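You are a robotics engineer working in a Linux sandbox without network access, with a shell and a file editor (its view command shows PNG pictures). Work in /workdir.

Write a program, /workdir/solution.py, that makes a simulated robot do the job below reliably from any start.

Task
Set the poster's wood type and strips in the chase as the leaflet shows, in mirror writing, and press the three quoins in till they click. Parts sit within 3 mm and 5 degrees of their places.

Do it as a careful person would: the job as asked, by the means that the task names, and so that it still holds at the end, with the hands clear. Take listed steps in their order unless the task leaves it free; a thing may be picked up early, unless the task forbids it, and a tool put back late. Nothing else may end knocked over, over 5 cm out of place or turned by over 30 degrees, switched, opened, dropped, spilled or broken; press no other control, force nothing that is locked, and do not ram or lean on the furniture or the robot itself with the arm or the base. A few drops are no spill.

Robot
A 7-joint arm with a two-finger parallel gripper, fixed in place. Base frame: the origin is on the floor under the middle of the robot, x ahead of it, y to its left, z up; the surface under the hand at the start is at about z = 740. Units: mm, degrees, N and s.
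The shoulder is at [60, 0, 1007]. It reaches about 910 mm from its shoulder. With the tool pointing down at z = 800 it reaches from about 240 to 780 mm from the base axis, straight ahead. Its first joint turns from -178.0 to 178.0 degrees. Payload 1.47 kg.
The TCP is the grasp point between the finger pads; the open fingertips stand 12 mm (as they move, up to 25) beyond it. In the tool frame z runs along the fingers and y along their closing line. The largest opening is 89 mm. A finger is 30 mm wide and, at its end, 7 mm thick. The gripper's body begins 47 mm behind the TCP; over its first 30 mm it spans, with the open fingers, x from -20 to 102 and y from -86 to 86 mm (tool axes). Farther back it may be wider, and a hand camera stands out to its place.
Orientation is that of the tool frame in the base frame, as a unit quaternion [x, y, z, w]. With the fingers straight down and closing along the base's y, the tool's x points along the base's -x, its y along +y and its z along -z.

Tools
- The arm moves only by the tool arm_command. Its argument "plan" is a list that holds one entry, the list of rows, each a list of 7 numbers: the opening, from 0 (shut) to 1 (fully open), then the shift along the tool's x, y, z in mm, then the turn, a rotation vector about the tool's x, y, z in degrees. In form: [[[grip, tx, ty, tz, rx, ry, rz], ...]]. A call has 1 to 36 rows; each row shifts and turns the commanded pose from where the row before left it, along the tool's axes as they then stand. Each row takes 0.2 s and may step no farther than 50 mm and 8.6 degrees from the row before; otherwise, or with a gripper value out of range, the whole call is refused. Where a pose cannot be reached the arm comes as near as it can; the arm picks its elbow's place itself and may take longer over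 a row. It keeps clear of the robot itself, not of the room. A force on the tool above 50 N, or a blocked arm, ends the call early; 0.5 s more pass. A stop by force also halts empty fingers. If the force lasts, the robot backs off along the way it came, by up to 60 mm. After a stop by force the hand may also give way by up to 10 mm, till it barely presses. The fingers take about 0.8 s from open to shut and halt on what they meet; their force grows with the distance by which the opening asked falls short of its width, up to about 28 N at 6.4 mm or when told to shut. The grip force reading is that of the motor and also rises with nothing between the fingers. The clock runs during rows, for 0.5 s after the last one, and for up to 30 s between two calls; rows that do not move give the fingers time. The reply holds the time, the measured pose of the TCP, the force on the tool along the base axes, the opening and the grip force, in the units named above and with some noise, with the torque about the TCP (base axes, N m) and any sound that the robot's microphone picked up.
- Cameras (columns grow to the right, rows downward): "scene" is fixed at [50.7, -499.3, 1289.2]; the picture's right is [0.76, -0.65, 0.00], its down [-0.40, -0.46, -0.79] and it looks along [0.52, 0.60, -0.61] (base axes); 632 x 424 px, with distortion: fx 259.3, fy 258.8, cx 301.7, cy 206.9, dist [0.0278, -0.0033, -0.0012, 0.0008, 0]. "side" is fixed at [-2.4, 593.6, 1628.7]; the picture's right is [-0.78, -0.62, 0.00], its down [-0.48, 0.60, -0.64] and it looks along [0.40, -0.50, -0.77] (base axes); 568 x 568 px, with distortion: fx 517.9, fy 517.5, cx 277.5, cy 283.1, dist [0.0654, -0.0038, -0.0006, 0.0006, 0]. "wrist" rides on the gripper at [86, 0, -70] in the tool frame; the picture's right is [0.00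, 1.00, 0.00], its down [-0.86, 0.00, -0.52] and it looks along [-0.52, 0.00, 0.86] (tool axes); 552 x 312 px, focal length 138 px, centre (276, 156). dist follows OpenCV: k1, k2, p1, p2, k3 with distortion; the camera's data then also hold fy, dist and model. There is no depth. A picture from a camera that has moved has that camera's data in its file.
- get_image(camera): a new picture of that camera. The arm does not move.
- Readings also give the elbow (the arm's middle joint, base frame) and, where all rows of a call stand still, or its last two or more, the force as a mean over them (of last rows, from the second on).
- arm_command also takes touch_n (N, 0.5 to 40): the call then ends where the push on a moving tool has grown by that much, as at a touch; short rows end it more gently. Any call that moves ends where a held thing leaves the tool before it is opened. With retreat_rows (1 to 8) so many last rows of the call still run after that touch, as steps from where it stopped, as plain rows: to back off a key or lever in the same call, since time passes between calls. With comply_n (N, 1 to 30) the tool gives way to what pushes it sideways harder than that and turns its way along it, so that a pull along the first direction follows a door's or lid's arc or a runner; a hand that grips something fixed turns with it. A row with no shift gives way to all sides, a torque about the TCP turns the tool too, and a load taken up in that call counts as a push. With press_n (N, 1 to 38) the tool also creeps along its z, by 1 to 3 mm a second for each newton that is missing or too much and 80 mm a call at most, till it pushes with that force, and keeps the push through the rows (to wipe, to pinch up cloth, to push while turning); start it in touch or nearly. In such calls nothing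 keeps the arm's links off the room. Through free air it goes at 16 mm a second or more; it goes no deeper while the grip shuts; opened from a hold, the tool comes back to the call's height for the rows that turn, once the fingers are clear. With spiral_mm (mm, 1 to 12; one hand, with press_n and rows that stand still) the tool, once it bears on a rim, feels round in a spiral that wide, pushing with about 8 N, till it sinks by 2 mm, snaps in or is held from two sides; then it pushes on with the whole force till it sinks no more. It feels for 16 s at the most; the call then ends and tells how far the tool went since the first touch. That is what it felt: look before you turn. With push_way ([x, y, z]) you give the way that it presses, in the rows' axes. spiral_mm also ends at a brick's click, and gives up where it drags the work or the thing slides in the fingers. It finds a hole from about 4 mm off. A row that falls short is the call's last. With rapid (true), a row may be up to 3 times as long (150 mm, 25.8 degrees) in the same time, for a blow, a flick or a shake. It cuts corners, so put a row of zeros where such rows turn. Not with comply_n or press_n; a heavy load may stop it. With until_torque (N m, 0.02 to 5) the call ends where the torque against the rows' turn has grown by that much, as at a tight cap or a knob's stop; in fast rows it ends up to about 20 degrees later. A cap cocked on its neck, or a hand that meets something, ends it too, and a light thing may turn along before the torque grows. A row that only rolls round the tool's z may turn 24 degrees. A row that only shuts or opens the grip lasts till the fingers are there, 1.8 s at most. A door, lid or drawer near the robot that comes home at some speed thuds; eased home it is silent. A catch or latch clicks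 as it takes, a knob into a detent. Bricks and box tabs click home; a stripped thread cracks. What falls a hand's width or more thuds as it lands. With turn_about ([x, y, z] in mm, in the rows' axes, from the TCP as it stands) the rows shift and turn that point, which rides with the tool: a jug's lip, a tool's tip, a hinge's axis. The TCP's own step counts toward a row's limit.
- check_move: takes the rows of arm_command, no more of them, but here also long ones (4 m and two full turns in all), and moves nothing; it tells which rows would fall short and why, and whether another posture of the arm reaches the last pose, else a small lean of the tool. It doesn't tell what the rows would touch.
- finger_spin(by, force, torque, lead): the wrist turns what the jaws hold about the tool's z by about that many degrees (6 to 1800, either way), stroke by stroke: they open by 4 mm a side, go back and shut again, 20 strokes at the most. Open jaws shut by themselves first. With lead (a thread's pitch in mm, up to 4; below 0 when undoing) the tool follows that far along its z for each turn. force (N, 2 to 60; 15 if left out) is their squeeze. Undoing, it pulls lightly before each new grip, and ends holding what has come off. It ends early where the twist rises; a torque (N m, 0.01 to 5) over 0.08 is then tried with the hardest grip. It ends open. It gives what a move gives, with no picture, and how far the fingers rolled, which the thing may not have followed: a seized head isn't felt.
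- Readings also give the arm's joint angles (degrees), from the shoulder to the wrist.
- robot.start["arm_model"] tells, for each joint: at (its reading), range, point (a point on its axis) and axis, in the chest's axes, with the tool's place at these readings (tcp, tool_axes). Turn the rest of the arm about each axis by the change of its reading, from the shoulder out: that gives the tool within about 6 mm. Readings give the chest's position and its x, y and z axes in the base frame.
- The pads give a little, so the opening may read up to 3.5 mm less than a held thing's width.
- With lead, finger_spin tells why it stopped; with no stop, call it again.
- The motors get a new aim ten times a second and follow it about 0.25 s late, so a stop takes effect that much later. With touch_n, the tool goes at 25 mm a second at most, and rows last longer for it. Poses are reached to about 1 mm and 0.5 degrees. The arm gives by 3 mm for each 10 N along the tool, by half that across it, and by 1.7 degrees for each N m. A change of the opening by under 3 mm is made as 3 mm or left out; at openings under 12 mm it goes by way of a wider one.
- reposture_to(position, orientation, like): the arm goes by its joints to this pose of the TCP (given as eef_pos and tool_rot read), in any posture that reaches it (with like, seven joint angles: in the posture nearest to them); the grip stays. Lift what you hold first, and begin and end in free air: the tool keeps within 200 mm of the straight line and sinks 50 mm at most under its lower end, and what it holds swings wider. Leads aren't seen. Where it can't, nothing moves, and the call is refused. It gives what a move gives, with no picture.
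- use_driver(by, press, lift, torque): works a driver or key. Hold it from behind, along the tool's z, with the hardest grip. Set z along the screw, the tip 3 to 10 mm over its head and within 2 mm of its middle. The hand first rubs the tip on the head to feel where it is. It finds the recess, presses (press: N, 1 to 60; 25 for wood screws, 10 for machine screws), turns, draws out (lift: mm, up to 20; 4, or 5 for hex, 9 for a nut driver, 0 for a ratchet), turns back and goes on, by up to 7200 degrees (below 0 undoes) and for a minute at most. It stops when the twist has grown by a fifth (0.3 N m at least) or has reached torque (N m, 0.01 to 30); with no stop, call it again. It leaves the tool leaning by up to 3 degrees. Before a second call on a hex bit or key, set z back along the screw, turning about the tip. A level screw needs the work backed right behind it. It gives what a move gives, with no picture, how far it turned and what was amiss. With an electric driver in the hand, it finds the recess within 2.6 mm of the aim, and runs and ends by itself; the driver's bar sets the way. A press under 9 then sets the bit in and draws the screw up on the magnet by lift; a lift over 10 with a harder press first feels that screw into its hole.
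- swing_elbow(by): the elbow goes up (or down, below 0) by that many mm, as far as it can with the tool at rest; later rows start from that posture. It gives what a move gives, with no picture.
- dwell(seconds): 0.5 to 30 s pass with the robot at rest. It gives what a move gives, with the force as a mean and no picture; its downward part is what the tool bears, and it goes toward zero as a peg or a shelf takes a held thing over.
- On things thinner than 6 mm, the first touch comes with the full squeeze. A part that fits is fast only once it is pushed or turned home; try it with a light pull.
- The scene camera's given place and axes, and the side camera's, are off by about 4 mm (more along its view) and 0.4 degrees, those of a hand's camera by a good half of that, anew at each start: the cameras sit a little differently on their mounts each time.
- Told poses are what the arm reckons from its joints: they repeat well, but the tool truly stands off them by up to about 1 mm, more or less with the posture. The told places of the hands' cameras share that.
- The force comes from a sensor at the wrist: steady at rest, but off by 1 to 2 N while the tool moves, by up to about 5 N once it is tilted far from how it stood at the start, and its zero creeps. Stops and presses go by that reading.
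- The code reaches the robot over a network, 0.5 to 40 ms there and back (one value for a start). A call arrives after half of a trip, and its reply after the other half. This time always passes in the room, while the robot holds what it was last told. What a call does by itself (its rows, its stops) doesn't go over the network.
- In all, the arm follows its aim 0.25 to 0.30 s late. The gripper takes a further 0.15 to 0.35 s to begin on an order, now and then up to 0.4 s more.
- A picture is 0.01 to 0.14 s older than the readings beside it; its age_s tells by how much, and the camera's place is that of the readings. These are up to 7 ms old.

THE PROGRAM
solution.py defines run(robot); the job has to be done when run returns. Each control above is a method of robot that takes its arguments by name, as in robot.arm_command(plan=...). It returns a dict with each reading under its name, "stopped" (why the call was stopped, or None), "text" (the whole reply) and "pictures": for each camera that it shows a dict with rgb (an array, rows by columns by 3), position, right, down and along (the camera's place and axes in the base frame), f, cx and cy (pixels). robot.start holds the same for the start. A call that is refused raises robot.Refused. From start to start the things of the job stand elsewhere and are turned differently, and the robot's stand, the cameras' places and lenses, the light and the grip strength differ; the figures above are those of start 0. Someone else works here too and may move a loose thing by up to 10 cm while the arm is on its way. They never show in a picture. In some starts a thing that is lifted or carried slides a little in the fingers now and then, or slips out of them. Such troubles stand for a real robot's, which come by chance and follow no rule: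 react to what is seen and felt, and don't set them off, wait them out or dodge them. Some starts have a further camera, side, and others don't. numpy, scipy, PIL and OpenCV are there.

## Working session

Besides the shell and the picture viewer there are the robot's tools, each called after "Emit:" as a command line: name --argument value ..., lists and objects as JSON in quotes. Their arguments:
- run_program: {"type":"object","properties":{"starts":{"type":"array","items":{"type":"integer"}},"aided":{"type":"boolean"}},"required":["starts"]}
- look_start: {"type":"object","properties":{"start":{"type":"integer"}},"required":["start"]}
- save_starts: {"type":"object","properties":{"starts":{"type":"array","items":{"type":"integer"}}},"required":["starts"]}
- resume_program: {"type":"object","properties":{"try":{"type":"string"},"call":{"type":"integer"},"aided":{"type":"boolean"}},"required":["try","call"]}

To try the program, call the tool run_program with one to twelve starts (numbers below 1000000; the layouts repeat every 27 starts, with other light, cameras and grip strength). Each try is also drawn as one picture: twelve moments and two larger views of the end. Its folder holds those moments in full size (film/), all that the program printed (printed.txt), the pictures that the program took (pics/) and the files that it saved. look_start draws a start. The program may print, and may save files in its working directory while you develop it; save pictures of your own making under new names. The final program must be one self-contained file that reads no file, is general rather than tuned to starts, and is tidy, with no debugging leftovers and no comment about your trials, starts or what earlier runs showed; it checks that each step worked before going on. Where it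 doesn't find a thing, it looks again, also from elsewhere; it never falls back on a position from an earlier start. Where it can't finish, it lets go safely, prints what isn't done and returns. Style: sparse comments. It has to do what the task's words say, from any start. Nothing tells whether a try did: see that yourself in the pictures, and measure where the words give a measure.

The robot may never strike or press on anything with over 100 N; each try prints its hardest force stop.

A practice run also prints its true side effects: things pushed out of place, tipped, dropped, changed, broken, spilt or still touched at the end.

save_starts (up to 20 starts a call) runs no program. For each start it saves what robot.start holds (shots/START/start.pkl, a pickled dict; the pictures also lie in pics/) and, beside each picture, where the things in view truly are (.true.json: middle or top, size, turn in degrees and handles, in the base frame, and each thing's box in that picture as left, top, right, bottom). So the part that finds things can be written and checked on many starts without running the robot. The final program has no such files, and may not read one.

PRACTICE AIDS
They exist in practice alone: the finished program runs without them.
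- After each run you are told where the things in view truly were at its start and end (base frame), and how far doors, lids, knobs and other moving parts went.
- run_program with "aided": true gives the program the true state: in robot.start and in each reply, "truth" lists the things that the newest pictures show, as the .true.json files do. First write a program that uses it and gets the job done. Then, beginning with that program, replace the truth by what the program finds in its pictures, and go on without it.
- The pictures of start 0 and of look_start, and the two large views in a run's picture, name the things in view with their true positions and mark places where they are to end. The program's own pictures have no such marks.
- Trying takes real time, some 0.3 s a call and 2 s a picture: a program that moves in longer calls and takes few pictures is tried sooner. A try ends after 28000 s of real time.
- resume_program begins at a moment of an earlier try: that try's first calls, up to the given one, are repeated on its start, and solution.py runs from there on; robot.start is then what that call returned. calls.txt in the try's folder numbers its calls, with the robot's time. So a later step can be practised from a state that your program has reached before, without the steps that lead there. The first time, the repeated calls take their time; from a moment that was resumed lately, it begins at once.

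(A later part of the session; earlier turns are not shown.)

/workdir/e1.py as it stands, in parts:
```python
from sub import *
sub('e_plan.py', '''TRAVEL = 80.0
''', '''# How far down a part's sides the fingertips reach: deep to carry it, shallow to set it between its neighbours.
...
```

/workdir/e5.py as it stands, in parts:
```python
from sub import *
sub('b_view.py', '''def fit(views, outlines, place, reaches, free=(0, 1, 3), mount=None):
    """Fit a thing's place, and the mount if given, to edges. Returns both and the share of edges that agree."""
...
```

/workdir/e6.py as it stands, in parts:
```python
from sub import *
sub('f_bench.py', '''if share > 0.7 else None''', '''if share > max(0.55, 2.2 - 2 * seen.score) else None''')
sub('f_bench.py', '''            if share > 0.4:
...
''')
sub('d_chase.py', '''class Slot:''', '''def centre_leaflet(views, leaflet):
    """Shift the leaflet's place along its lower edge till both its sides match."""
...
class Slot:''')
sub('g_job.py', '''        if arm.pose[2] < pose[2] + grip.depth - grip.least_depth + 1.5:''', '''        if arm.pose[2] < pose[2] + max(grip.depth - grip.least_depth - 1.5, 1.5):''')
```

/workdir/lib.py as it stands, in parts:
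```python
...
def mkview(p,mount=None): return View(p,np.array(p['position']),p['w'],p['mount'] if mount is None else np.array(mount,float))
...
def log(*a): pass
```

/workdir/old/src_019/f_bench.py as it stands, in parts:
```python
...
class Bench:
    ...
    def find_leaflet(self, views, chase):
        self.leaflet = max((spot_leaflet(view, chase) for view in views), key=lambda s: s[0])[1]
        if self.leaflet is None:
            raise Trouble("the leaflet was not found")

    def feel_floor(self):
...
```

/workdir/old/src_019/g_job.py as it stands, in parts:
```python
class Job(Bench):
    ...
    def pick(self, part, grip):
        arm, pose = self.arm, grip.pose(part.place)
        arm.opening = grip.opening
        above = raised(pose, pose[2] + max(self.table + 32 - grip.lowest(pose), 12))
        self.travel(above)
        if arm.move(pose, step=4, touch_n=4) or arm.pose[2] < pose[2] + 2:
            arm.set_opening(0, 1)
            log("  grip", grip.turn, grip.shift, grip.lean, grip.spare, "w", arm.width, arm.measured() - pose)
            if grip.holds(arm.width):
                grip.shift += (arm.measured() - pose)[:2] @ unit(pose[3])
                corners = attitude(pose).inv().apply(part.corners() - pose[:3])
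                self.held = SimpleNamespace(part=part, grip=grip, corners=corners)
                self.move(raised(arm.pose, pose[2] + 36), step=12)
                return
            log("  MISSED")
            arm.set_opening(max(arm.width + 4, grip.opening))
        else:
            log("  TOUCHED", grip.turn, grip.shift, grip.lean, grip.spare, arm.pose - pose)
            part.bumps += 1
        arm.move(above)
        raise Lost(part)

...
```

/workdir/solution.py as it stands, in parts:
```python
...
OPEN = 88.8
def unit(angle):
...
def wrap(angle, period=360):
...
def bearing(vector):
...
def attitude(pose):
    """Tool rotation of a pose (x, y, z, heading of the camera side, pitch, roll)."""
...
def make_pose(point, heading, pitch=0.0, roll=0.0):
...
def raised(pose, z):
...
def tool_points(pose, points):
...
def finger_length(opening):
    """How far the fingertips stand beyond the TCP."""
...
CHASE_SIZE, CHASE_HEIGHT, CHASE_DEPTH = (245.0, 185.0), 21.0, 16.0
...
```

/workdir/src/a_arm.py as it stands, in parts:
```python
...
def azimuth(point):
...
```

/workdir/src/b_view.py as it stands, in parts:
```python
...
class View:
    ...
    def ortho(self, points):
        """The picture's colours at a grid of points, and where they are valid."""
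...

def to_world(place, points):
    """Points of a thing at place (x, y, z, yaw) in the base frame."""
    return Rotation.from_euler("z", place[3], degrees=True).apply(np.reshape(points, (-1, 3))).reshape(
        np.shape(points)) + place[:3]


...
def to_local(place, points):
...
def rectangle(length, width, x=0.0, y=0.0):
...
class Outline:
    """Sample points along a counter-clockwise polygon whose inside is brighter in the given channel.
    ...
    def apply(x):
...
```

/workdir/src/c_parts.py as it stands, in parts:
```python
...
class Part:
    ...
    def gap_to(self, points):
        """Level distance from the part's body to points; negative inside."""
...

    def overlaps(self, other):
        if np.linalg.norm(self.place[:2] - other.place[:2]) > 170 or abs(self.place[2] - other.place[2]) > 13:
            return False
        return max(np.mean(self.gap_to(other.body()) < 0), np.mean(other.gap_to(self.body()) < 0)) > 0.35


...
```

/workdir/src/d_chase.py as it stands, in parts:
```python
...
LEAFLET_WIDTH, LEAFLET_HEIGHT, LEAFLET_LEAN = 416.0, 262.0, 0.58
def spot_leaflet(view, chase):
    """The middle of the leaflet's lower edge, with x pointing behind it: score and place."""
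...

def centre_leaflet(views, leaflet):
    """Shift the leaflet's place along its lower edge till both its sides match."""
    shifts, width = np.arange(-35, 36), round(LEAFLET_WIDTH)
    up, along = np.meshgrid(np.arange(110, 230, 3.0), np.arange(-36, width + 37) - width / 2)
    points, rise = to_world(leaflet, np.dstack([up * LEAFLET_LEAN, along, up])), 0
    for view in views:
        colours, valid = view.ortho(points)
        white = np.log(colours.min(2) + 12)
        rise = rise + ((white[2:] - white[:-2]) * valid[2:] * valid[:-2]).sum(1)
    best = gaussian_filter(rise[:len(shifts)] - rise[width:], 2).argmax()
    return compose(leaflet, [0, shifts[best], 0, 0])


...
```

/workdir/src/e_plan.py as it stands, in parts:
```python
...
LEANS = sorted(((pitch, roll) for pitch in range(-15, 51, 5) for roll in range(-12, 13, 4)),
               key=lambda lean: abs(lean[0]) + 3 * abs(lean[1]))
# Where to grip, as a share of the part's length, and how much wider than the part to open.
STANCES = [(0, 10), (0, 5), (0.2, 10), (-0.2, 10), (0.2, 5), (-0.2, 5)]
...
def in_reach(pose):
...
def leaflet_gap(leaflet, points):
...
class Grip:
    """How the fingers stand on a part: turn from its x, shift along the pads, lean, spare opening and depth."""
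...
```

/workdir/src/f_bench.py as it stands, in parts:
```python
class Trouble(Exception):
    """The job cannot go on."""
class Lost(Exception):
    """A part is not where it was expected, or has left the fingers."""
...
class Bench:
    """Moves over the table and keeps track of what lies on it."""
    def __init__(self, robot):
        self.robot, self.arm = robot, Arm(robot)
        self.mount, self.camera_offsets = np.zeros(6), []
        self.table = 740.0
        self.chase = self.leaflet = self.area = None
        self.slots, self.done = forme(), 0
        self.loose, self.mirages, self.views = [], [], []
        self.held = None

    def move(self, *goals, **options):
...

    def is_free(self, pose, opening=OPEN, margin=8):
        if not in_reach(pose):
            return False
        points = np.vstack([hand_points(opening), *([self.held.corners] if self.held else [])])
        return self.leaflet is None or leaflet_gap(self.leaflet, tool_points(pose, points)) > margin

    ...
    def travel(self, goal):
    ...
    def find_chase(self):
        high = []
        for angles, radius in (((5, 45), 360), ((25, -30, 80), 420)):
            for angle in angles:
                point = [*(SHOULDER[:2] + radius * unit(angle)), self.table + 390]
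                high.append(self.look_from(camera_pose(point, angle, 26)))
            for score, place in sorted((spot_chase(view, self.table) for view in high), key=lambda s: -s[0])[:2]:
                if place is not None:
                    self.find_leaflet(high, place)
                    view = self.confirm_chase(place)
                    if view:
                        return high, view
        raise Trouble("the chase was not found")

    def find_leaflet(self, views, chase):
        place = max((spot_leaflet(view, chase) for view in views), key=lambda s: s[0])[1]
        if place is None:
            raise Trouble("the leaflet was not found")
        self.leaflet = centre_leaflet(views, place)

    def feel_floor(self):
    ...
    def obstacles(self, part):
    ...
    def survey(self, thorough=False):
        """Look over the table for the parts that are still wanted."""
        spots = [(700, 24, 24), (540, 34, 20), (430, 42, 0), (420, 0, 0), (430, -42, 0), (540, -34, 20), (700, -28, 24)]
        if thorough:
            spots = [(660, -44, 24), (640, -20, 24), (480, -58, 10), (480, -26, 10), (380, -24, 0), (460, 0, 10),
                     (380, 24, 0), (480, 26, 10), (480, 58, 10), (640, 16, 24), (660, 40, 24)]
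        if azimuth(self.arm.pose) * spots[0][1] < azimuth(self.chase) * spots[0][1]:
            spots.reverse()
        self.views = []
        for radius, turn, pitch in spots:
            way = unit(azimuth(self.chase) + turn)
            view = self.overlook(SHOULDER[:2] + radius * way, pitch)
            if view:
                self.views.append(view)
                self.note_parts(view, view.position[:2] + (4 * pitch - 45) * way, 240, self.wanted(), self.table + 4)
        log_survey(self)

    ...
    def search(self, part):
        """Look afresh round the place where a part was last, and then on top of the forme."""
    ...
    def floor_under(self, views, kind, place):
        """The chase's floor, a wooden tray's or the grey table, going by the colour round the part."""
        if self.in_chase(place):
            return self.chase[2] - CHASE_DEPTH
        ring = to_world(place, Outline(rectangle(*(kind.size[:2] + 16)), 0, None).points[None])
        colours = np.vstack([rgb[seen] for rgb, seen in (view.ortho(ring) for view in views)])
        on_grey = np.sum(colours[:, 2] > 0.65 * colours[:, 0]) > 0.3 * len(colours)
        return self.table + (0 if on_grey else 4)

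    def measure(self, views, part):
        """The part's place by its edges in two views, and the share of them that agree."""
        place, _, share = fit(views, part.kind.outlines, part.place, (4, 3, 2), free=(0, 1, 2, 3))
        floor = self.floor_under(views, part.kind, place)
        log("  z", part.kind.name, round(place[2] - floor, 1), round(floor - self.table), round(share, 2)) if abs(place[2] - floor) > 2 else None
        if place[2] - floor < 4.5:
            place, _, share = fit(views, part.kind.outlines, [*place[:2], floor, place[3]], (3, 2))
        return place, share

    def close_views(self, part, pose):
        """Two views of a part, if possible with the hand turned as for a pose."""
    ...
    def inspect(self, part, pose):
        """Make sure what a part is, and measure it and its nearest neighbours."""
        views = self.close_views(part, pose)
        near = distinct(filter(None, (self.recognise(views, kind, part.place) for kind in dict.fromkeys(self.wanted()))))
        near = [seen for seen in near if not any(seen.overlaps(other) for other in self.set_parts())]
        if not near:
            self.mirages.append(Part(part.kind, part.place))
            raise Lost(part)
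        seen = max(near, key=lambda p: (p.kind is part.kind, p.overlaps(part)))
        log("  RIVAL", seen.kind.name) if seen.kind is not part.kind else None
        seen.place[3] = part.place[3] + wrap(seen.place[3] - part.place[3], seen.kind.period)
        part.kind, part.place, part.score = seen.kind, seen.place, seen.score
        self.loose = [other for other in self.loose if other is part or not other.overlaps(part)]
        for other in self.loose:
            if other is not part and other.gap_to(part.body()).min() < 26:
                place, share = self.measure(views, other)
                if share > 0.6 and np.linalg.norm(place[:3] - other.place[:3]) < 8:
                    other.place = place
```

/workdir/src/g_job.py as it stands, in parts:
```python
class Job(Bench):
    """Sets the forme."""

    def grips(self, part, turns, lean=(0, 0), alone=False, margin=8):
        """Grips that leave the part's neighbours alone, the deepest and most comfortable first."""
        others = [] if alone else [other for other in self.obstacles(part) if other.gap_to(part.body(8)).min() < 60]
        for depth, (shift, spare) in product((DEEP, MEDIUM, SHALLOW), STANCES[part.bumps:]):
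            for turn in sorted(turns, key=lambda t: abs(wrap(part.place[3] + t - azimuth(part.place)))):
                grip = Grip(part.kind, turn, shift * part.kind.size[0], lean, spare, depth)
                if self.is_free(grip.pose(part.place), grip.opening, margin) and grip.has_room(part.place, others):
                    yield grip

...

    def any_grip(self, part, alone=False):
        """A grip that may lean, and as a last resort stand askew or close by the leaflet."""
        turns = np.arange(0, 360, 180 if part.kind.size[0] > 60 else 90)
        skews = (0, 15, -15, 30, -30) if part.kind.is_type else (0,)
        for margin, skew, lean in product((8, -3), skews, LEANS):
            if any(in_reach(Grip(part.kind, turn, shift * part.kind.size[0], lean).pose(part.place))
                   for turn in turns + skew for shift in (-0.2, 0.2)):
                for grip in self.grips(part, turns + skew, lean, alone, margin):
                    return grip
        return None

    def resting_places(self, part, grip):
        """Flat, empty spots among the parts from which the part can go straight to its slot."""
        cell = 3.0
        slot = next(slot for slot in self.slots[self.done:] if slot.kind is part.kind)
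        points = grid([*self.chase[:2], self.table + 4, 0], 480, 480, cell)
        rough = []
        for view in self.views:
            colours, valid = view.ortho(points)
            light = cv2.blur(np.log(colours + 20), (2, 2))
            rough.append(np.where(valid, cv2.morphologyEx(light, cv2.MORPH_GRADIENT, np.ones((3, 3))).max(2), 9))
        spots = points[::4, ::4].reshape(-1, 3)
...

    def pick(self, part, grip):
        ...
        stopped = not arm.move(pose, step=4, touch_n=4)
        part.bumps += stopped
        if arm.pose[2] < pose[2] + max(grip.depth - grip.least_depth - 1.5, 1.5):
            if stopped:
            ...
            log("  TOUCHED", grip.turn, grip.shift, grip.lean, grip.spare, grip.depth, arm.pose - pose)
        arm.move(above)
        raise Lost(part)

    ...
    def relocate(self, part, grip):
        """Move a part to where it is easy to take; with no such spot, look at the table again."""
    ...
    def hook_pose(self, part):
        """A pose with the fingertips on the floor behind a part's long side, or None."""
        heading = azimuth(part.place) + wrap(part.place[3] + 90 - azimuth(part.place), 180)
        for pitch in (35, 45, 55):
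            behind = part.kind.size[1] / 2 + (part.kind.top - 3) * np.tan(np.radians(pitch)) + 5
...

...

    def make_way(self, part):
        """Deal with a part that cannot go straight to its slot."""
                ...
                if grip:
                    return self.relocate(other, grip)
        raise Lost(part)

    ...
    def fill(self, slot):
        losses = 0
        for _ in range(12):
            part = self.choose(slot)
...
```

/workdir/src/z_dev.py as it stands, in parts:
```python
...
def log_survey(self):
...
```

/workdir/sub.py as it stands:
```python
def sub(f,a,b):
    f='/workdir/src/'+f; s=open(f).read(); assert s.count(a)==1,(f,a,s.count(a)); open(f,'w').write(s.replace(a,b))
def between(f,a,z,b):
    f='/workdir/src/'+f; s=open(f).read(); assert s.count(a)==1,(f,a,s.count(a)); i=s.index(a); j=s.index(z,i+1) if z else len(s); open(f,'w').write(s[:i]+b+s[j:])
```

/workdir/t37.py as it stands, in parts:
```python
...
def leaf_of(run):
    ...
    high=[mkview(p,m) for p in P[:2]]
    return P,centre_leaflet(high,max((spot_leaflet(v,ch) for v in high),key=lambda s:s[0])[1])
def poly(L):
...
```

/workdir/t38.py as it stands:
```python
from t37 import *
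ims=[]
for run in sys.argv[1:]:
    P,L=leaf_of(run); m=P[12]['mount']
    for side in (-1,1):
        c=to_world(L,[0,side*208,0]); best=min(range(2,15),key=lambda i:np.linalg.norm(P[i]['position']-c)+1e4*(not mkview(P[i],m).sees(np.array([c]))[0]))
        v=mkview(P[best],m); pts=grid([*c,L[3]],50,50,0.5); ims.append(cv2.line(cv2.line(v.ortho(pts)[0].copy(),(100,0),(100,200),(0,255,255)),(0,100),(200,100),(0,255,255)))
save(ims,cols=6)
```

View /workdir/v/a.png

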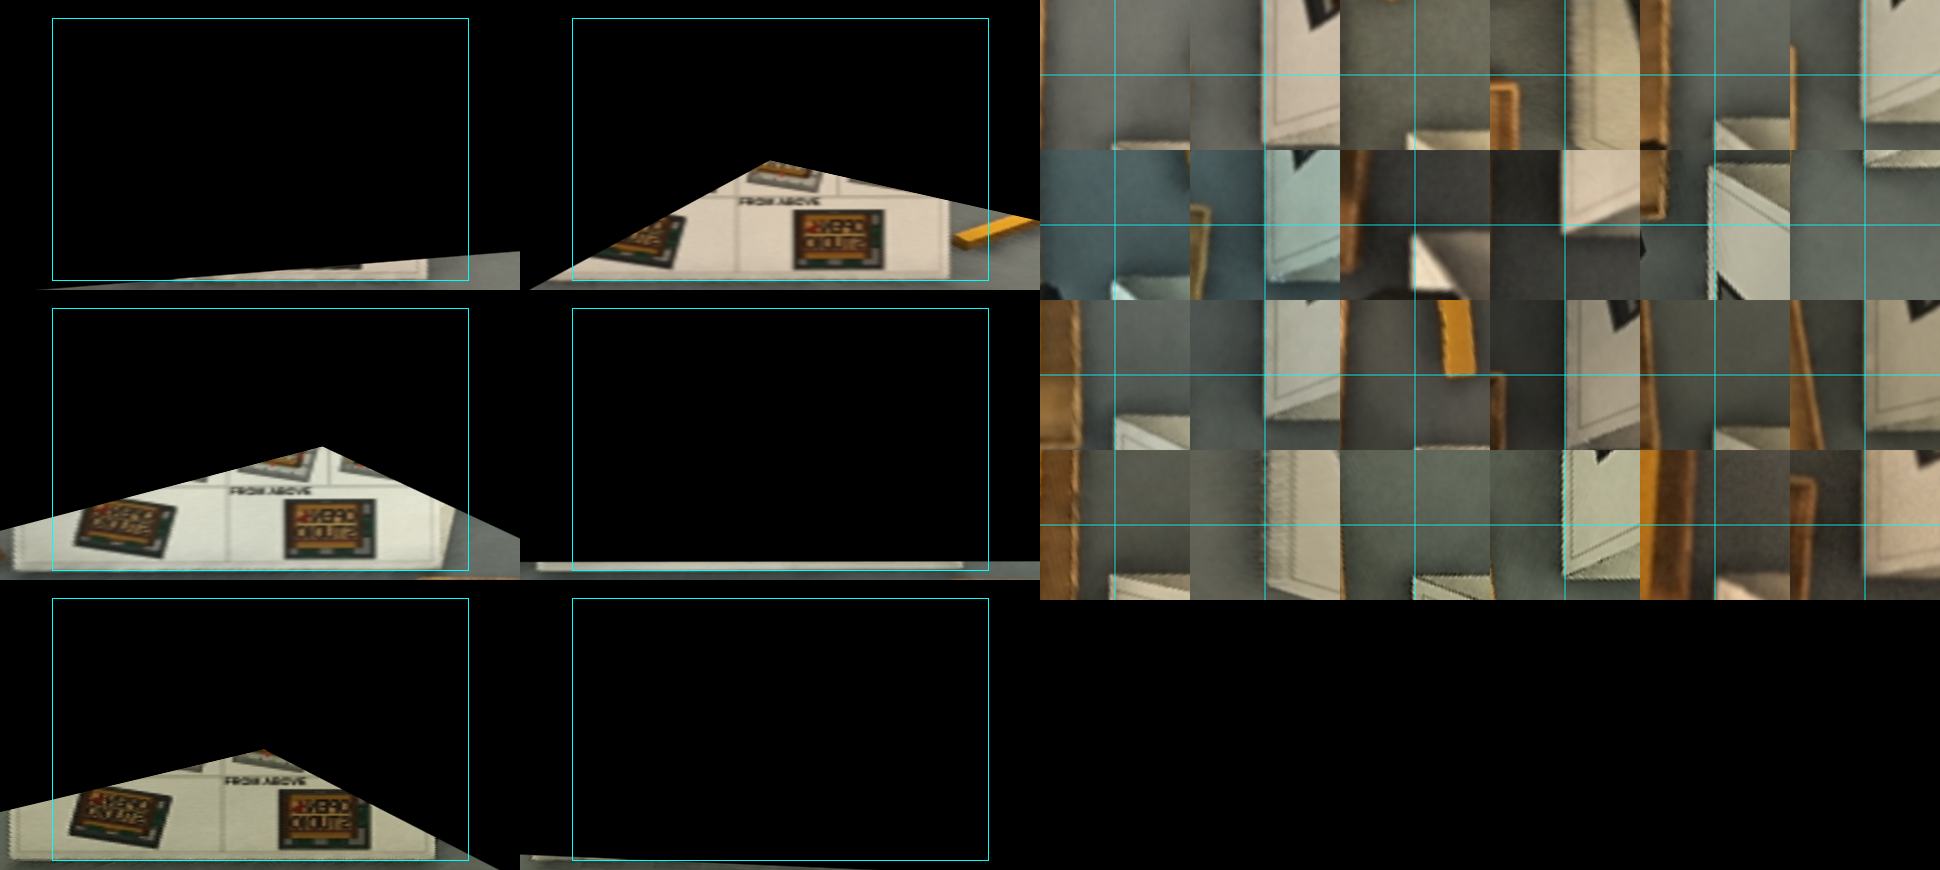

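```bash
cd /workdir && cat > e7.py <<'EOF'
from sub import *
between('d_chase.py', '''def centre_leaflet(''', '''    for view in views:
        colours, valid = view.ortho(points)
        white = np.log(colours.min(2) + 12)
        rise = rise''', '''def centre_leaflet(views, leaflet):
    """Shift the leaflet's place along its lower edge till the sides of its sheet and its foot match."""
    shifts, width = np.arange(-35, 36), round(LEAFLET_WIDTH)
    out, along = np.meshgrid(np.arange(5, 110, 3.0), np.arange(-36, width + 37) - width / 2)
    sheet, foot = np.dstack([out * LEAFLET_LEAN, along, out]), np.dstack([out, along, 0 * out])
    points, rise = to_world(leaflet, np.hstack([sheet, foot])), 0
''')
sub('f_bench.py', '''        place = max((spot_leaflet(view, chase) for view in views), key=lambda s: s[0])[1]
        if place is None:
            raise Trouble("the leaflet was not found")
        self.leaflet = centre_leaflet(views, place)
''', '''        self.leaflet = max((spot_leaflet(view, chase) for view in views), key=lambda s: s[0])[1]
        if self.leaflet is None:
            raise Trouble("the leaflet was not found")
''')
sub('f_bench.py', '''        log_survey(self)''', '''        self.leaflet = centre_leaflet(self.views, self.leaflet)
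        log_survey(self)''')
EOF
python e7.py; sed -i 's/centre_leaflet(high,/centre_leaflet([mkview(p,m) for p in P[7:14]],/' t37.py; python t38.py 021_start60 021_start56 021_start43 019_start37 019_start38 019_start40 019_start41 019_start42 022_start47 022_start50 022_start52 022_start53; cat > t45.py <<'EOF'
from lib import *
for r in sorted(glob.glob('runs/017*')+glob.glob('runs/019*')+glob.glob('runs/02[1-9]*')):
    P=pickle.load(open(r+'/p.pkl','rb')); m=P[12]['mount']; ch=P[12]['chase']
    S=[spot_leaflet(mkview(p,m),ch) for p in P[:3]]; L=max(S[:2],key=lambda s:s[0])[1]; C=centre_leaflet([mkview(p,m) for p in P[7:14]],L)
    print(r[5:],[round(float(s[0]),2) for s in S],'dist',to_local(L,ch[:3])[:2],'yaw-az',round(L[3]-azimuth(ch)),'shift',round(to_local(L,C[:3])[1]),'ov',to_local(C,S[2][1][:3])[:2],round(S[2][1][3]-L[3],1))
EOF
python t45.py
```

```text
017_start29 [0.78, 0.7, 0.59] dist [-148.    3.] yaw-az -13 shift -1 ov [   0.67 -130.62] -1.0
017_start31 [0.74, 0.48, 0.37] dist [-211.  -87.] yaw-az -13 shift 1 ov [-121.81  -11.3 ] 15.0
017_start33 [0.54, 0.55, 0.37] dist [-223.   -6.] yaw-az -14 shift 9 ov [ -49.56 -225.08] 2.0
017_start34 [0.77, 0.77, 0.33] dist [-169.    6.] yaw-az -4 shift 1 ov [-38.04 237.71] 2.0
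017_start35 [0.77, 0.7, 0.54] dist [-184.  -36.] yaw-az -14 shift 4 ov [-78. -13.] 0.0
017_start36 [0.76, 0.67, 0.42] dist [-175.    3.] yaw-az -3 shift 4 ov [ -31.86 -214.34] 5.0
019_start37 [0.78, 0.68, 0.43] dist [-226.  -30.] yaw-az -5 shift 2 ov [-96.    85.97] 3.0
019_start38 [0.77, 0.76, 0.31] dist [-229.  -51.] yaw-az -17 shift -4 ov [ -17.16 -302.25] 6.0
019_start39 [0.78, 0.68, 0.44] dist [-178.    6.] yaw-az -10 shift 2 ov [ -33.72 -207.74] 3.0
019_start40 [0.71, 0.77, 0.48] dist [-169.    3.] yaw-az -11 shift -4 ov [ -26.15 -234.86] 3.0
019_start41 [0.74, 0.75, 0.35] dist [-181.    3.] yaw-az -9 shift -6 ov [ -18.85 -212.86] -1.0
019_start42 [0.63, 0.74, 0.23] dist [-208.   24.] yaw-az -15 shift 14 ov [ -62.77 -292.11] -14.0
019_start56 [0.65, 0.58, 0.57] dist [-151.    6.] yaw-az -14 shift 5 ov [   0. -134.] 0.0
019_start60 [0.46, 0.5, 0.41] dist [-223.   -6.] yaw-az -15 shift 14 ov [ -46.15 -241.96] 2.0
019_start61 [0.78, 0.74, 0.38] dist [-169.    9.] yaw-az -3 shift 2 ov [   1.01 -221.07] 1.0
019_start63 [0.71, 0.57, 0.46] dist [-175.    0.] yaw-az -3 shift 1 ov [ -30.2  -221.07] 6.0
021_start43 [0.73, 0.54, 0.51] dist [-172.  -21.] yaw-az -7 shift -5 ov [ -27. -229.] 0.0
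021_start56 [0.65, 0.56, 0.58] dist [-148.    9.] yaw-az -13 shift 5 ov [   0.73 -127.62] -1.0
021_start60 [0.46, 0.53, 0.43] dist [-220.   -9.] yaw-az -15 shift 11 ov [ -43.25 -238.96] 2.0
022_start44 [0.75, 0.58, 0.42] dist [-184.   -3.] yaw-az -4 shift 4 ov [ -89.94 -217.  ] -5.0
022_start45 [0.78, 0.69, 0.47] dist [-169.   18.] yaw-az -10 shift -1 ov [   0. -182.] 0.0
022_start46 [0.69, 0.56, 0.41] dist [-181.  -15.] yaw-az -14 shift -8 ov [   3. -262.] 0.0
022_start47 [0.6, 0.39, 0.38] dist [-181.  -21.] yaw-az -2 shift 1 ov [ -73.69 -221.97] -4.0
022_start48 [0.62, 0.49, 0.42] dist [-172.    3.] yaw-az -22 shift 3 ov [ -24. -288.] 0.0
022_start49 [0.74, 0.73, 0.49] dist [-187.   18.] yaw-az -25 shift 3 ov [ -83.25 -199.22] 1.0
022_start50 [0.67, 0.52, 0.52] dist [-223.   42.] yaw-az -15 shift -1 ov [-114.55  -25.26] 2.0
022_start51 [0.78, 0.45, 0.25] dist [-187. -123.] yaw-az -3 shift 3 ov [ -92.91 -212.77] 2.0
022_start52 [0.74, 0.5, 0.45] dist [-190.   27.] yaw-az 1 shift 0 ov [-50.65 192.21] -8.0
022_start53 [0.74, 0.28, 0.24] dist [-223.  -36.] yaw-az -12 shift -1 ov [-100.08 -143.87] 1.0
```

View /workdir/v/a.png

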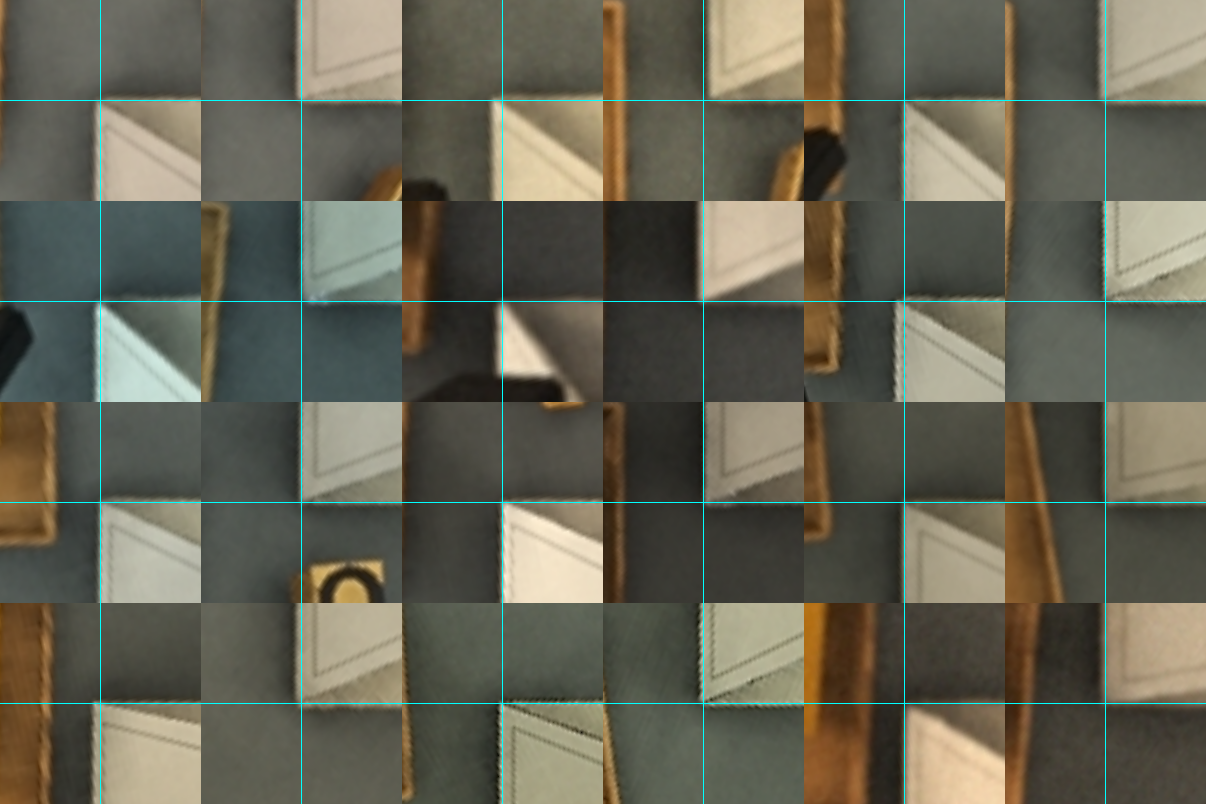

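```bash
cd /workdir && sed -i 's/camera_pose(point, angle, 26)/camera_pose(point, angle, 34)/' src/f_bench.py; for r in runs/017* runs/019* runs/02[1-9]*; do grep -B6 -A2 -E "(grip|TOUCHED) -?[0-9]+ -?[0-9.]+ \(" $r/log.txt | python3 -c "
import sys,re
L=sys.stdin.read().split('\n'); name='?'
for i,l in enumerate(L):
    m=re.search(r'seen (.+?) \[(.+?)\] (\S+) (\S+)',l)
    if m and float(m[4])>0.85 and m[1]!='I': name=m[1]+' '+' '.join(str(round(float(x))) for x in m[2].split())
    m=re.search(r'(grip|TOUCHED) (-?\d+) (\S+) \((-?\d+), (-?\d+)\) (.*?)\[',l)
    if m and (m[5]!='0' or int(m[2])%90 or abs(int(m[4]))>25): print('$r'[5:],name,m[1],m[2],m[3],m[4],m[5],m[6],'|',re.sub(r' +',' ',L[i+1])[8:50])
"; done | grep -v "TOUCHED 180"; grep -l DRAWN runs/*/log.txt
```

```text
017_start29 ? grip -15 -6.40 30 -8 5 w 43.60  |  down [ 0. 0. -0.9 0. 0. 0. ]
017_start31 ? grip 0 0.00 0 -8 10 w 17.50  |  down [ 0. 0. -4.7 0. 0. 0. ]
017_start35 ? grip 0 6.40 0 -12 10 w 43.20  |  down [ 0. 0. -0.5 0. 0. 0. ]
019_start40 O 257 810 740 29 grip 90 0.00 40 0 10 w 0.00  |  MISSED
019_start42 dark strip 787 -205 740 84 grip 180 -32.40 0 8 10 w 17.60  |  down [ 0. 0. -3.9 0. 0. 0. ]
019_start60 O 822 394 740 28 grip 0 -6.40 35 -8 10 w 43.20  |  down [ 0. 0. -2.2 0. 0. 0. ]
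019_start60 dark strip 855 -189 740 115 grip 180 -32.40 15 12 10 w 0.00  |  MISSED
019_start61 O 636 362 744 121 grip -15 -2.80 20 -12 10 w 45.10  |  down [ 0. 0. -1.5 0. 0. 0. ]
021_start56 O 761 379 740 13 grip 0 -6.40 25 -12 5 8.03 w 44.10  |  down [ 0. 0. -1.7 0. 0. 0. ]
021_start60 O 822 394 740 28 grip 0 0.00 35 -12 5 6.26 w 44.90  |  STOP stopped in row 1: the held thing lef
021_start60 O 805 358 740 175 grip 180 -6.40 30 0 10 13.33 w 42.10  |  down [ 0. 0. 0.9 0. 0. 0. ]
021_start60 dark strip 855 -189 740 115 grip 180 -32.40 15 12 10 6.66 w 17.70  | ] down [ 0. 0. -2.1 0. 0. 0. ]
022_start44 O 764 308 740 51 grip 90 6.40 -15 -4 10 13.50 w 32.00  |  down [ 0. 0. -3.7 0. 0. 0. ]
022_start44 dark strip 765 -297 740 87 grip 180 -32.40 5 8 10 10.52 w 17.30  |  down [ 0. 0. -3.9 0. 0. 0. ]
022_start47 long strip 734 329 744 134 grip 0 32.40 -5 -4 10 11.94 w 16.80  |  down [ 0. 0. -0.2 0. 0. 0. ]
022_start52 O 413 742 740 136 grip 270 -6.40 35 -12 5 6.85 w 33.60  |  down [ 0. 0. -3.3 0. 0. 0. ]
runs/015_start4/log.txt
runs/017_start31/log.txt
```

```bash
cd /workdir && cat > e8.py <<'EOF'
from sub import *
sub('g_job.py', 'lean=(0, 0), alone=False, margin=8):', 'lean=(0, 0), alone=False):')
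sub('g_job.py', 'grip.opening, margin) and', 'grip.opening) and')
between('g_job.py', '    def any_grip(', '    def resting_places(', '''    def any_grip(self, part, alone=False, leans=LEANS):
        """A grip that may lean, and as a last resort stand askew."""
        turns = np.arange(0, 360, 180 if part.kind.size[0] > 60 else 90)
        for skew, lean in product((0, 15, -15, 30, -30) if part.kind.is_type else (0,), leans):
            if any(in_reach(Grip(part.kind, turn, shift * part.kind.size[0], lean).pose(part.place))
                   for turn in turns + skew for shift in (-0.2, 0.2)):
                for grip in self.grips(part, turns + skew, lean, alone):
                    return grip
        return None

''')
sub('f_bench.py', 'opening=OPEN, margin=8):', 'opening=OPEN):')
sub('f_bench.py', 'tool_points(pose, points)) > margin', 'tool_points(pose, points)) > 6')
sub('g_job.py', '''        heading = azimuth(part.place) + wrap(part.place[3] + 90 - azimuth(part.place), 180)
        for pitch in (35, 45, 55):''', '''        heading = azimuth(part.place) + wrap(part.place[3] + 90 - azimuth(part.place), 180)
        for pitch in (35, 45, 55) if part.kind.size[0] > 100 else ():''')
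sub('g_job.py', '''behind a part's long side''', '''behind a strip's long side''')
sub('g_job.py', '''    def make_way(self, part):''', '''    def drag_ways(self, part):
        """Level shifts that neither tip the part nor run it into anything, the most promising first."""
        kind, others, options = part.kind, self.obstacles(part), []

        def clearance(place):
            body = Part(kind, place).body()
            return min(leaflet_gap(self.leaflet, body), *(other.gap_to(body).min() for other in others))

        for length, angle in product((30, 50, 70), range(0, 360, 30)):
            way = np.r_[length * unit(part.place[3] + angle), 0, 0]
            there = Part(kind, part.place + way)
            if ((kind, angle) not in self.drags and np.all(np.abs(unit(angle)) * (1.4 * kind.top - 8) < kind.size[:2])
                    and all(clearance(part.place + t * way) > min(clearance(part.place) - 1, 8) for t in (0.3, 0.6, 1))):
                ring = there.ring()
                bare = greyness(self.close, ring[part.gap_to(ring) > 12]) > 0.85
                easy = bare and self.any_grip(there, leans=[lean for lean in LEANS if lean[1] == 0]) is not None
                options.append((not easy, not bare, length, angle, way))
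        return [option[3:] for option in sorted(options)]

    def drag_pose(self, part, way):
        """A pose with the shut fingertips' lowest corner on the part's top, free all along a way, or None."""
        top = part.place[:3] + [*(-4 * unit(bearing(way))), part.kind.top]
        for (pitch, roll), turn in product(TILTS, sorted(range(-150, 151, 30), key=abs)):
            pose = make_pose(top, azimuth(top) + turn, pitch, roll)
            tips = attitude(pose).apply(np.c_[rectangle(30, 14), np.full(4, finger_length(0))])
            pose[:3] -= tips[tips[:, 2] < tips[:, 2].min() + 1].mean(0)
            if all(self.is_free(pose + [*(t * way), 0, 0], 0) for t in (0, 0.5, 1)):
                return pose
        return None

    def drag(self, part):
        """Slide a part that cannot be gripped where it lies, with the fingertips on its top."""
        arm = self.arm
        for angle, way in self.drag_ways(part):
            pose = self.drag_pose(part, way)
            if pose is not None:
                self.drags.add((part.kind, angle))
                arm.opening = 0
                self.travel(raised(pose, pose[2] + 12))
                if not arm.move(raised(pose, pose[2] - 5), step=1.2, touch_n=2.5):
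                    pressing = raised(arm.pose, arm.pose[2] - 2)
                    log("  DRAG", way, pose, arm.pose - pose, arm.force)
                    arm.move(pressing)
                    log("  pressing", arm.force)
                    arm.move(pressing + [*way, 0, 0], step=4, touch_n=7)
                    log("  dragged", arm.pose - pressing, arm.force)
                    part.place[:2] += (arm.pose - pressing)[:2]
                arm.move(raised(arm.pose, pose[2] + 20), step=8)
                return
        raise Lost(part)

    def make_way(self, part):''')
sub('g_job.py', '''                    return self.relocate(other, grip)
        raise Lost(part)''', '''                    return self.relocate(other, grip)
        return self.drag(part)''')
sub('g_job.py', '''        part.bumps += stopped
''', '')
sub('g_job.py', '''        arm.move(above)
        raise Lost(part)''', '''        part.bumps += 1
        arm.move(above)
        raise Lost(part)''')
sub('g_job.py', 'for _ in range(12):', 'for _ in range(16):')
sub('e_plan.py', '''# Where to grip,''', '''TILTS = sorted(product(range(-12, 49, 12), range(-48, 49, 12)), key=np.linalg.norm)
# Where to grip,''')
sub('f_bench.py', '''        self.loose, self.mirages, self.views = [], [], []
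''', '''        self.loose, self.mirages, self.drags = [], [], set()
        self.views, self.close = [], []
''')
between('f_bench.py', '''        ring = to_world(place, Outline''', '''    def measure(''', '''        return self.table + (0 if greyness(views, Part(kind, place).ring()) > 0.4 else 4)

''')
sub('f_bench.py', 'views = self.close_views(part, pose)', 'views = self.close = self.close_views(part, pose)')
sub('c_parts.py', '''    def overlaps(self''', '''    def ring(self):
        return to_world(self.place, Outline(rectangle(*(self.kind.size[:2] + 16)), 0, None).points)

    def overlaps(self''')
sub('b_view.py', '''def to_world(''', '''def greyness(views, points):
    """The share of the points that show the grey table, not wood, in at least one view."""
    grey, seen = np.any([((rgb[..., 2] > 0.65 * rgb[..., 0]) & seen, seen)
                         for rgb, seen in (view.ortho(points[None]) for view in views)], 0)
    return grey.sum() / max(seen.sum(), 1)


def to_world(''')
EOF
python e8.py && export OMP_NUM_THREADS=1 OPENBLAS_NUM_THREADS=1 && python t40.py | head -3; cat > resume.py <<'EOF'
# usage: resume.py run pic done -> solution.py that skips calibration (state from that run)
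import sys,pickle,subprocess,re
from t37 import *
run,pic,done=sys.argv[1],int(sys.argv[2]),int(sys.argv[3])
P,L=leaf_of(run); off=[l for l in open(f'runs/{run}/log.txt') if ' chase [' in l][0].split('offset')[1].strip(' []\n').split()
subprocess.run(['sh','build.sh'])
open('solution.py','a').write(f'''
def calibrate(self):
    self.chase, self.mount, self.leaflet = np.array({P[pic]['chase'].tolist()}), np.array({P[pic]['mount'].tolist()}), np.array({L.tolist()})
    self.table, self.done, self.camera_offsets = self.chase[2] - 21, {done}, [np.array({[float(o) for o in off]})] * 20
Bench.calibrate = calibrate
''' + (open(sys.argv[4]).read() if len(sys.argv)>4 else ''))
EOF
cat > x_stop.py <<'EOF'
def work(self):
    self.calibrate(); self.survey()
    frame = to_world(self.chase, np.c_[rectangle(*CHASE_SIZE), np.zeros(4)])
    self.area = Delaunay([part.place[:2] for part in self.loose] + list(frame[:, :2]))
    self.fill(self.slots[self.done]); self.done += 1
    return ["stop"]
Job.work = work
Job.undone = lambda self: []
EOF
python resume.py 021_start60 50 8 x_stop.py; sed -n 274,282p runs/021_start60/calls.txt | cut -c1-120
```

```text
type 293 rms [0.47 0.47 0.29 0.52] p99 [1.23 1.3  0.65 1.57] share pct [0.42 0.81 0.86 0.97]
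long 51 rms [0.62 0.51 0.31 0.24] p99 [1.7  1.37 0.65 0.52] share pct [0.98 0.99 0.99 1.  ]
dark 47 rms [0.62 0.46 0.29 0.29] p99 [1.28 1.09 0.65 0.6 ] share pct [0.67 0.68 0.8  0.99]
274 444.4 s arm_command
275 445.6 s arm_command
276 446.6 s arm_command
277 447.6 s arm_command
278 449.8 s arm_command
279 449.8 s get_image
280 462.1 s arm_command
281 462.1 s get_image
282 463.5 s arm_command
```

```bash
cd /workdir && ls && ls runs | tail -30 && cat resume.py x_stop.py build.sh
```

```text
R.pkl
R40.pkl
build.sh
cal.pkl
cal0.npy
cases.pkl
collect.py
e1.py
e2.py
e3.py
e4.py
e5.py
e6.py
e7.py
e8.py
ev.sh
explib.py
geo.py
good1.py
leaf.py
leaflets.pkl
lib.py
m1.py
m2.py
m3.py
meas.py
mont.py
mont2.py
old
ov.py
pics
resume.py
runs
sh_.py
shots
solution.py
src
start0
sub.py
t1.py
t10.py
t11.py
t12.py
t13.py
t14.py
t15.py
t16.py
t17.py
t18.py
t19.py
t2.py
t20.py
t21.py
t22.py
t23.py
t24.py
t25.py
t26.py
t27.py
t28.py
t29.py
t3.py
t30.py
t31.py
t32.py
t33.py
t34.py
t35.py
t36.py
t37.py
t38.py
t39.py
t4.py
t40.py
t41.py
t42.py
t43.py
t44.py
t45.py
t5.py
t6.py
t7.py
t8.py
t9.py
up.py
v
x_stop.py
017_start31
017_start33
017_start34
017_start35
017_start36
018_start29
019_start37
019_start38
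019_start39
019_start40
019_start41
019_start42
019_start56
019_start60
019_start61
019_start63
020_start42
021_start43
021_start56
021_start60
022_start44
022_start45
022_start46
022_start47
022_start48
022_start49
022_start50
022_start51
022_start52
022_start53
# usage: resume.py run pic done -> solution.py that skips calibration (state from that run)
import sys,pickle,subprocess,re
from t37 import *
run,pic,done=sys.argv[1],int(sys.argv[2]),int(sys.argv[3])
P,L=leaf_of(run); off=[l for l in open(f'runs/{run}/log.txt') if ' chase [' in l][0].split('offset')[1].strip(' []\n').split()
subprocess.run(['sh','build.sh'])
open('solution.py','a').write(f'''
def calibrate(self):
    self.chase, self.mount, self.leaflet = np.array({P[pic]['chase'].tolist()}), np.array({P[pic]['mount'].tolist()}), np.array({L.tolist()})
    self.table, self.done, self.camera_offsets = self.chase[2] - 21, {done}, [np.array({[float(o) for o in off]})] * 20
Bench.calibrate = calibrate
''' + (open(sys.argv[4]).read() if len(sys.argv)>4 else ''))
def work(self):
    self.calibrate(); self.survey()
    frame = to_world(self.chase, np.c_[rectangle(*CHASE_SIZE), np.zeros(4)])
    self.area = Delaunay([part.place[:2] for part in self.loose] + list(frame[:, :2]))
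    self.fill(self.slots[self.done]); self.done += 1
    return ["stop"]
Job.work = work
Job.undone = lambda self: []
cat src/[a-h]_*.py src/z_dev.py > solution.py
```

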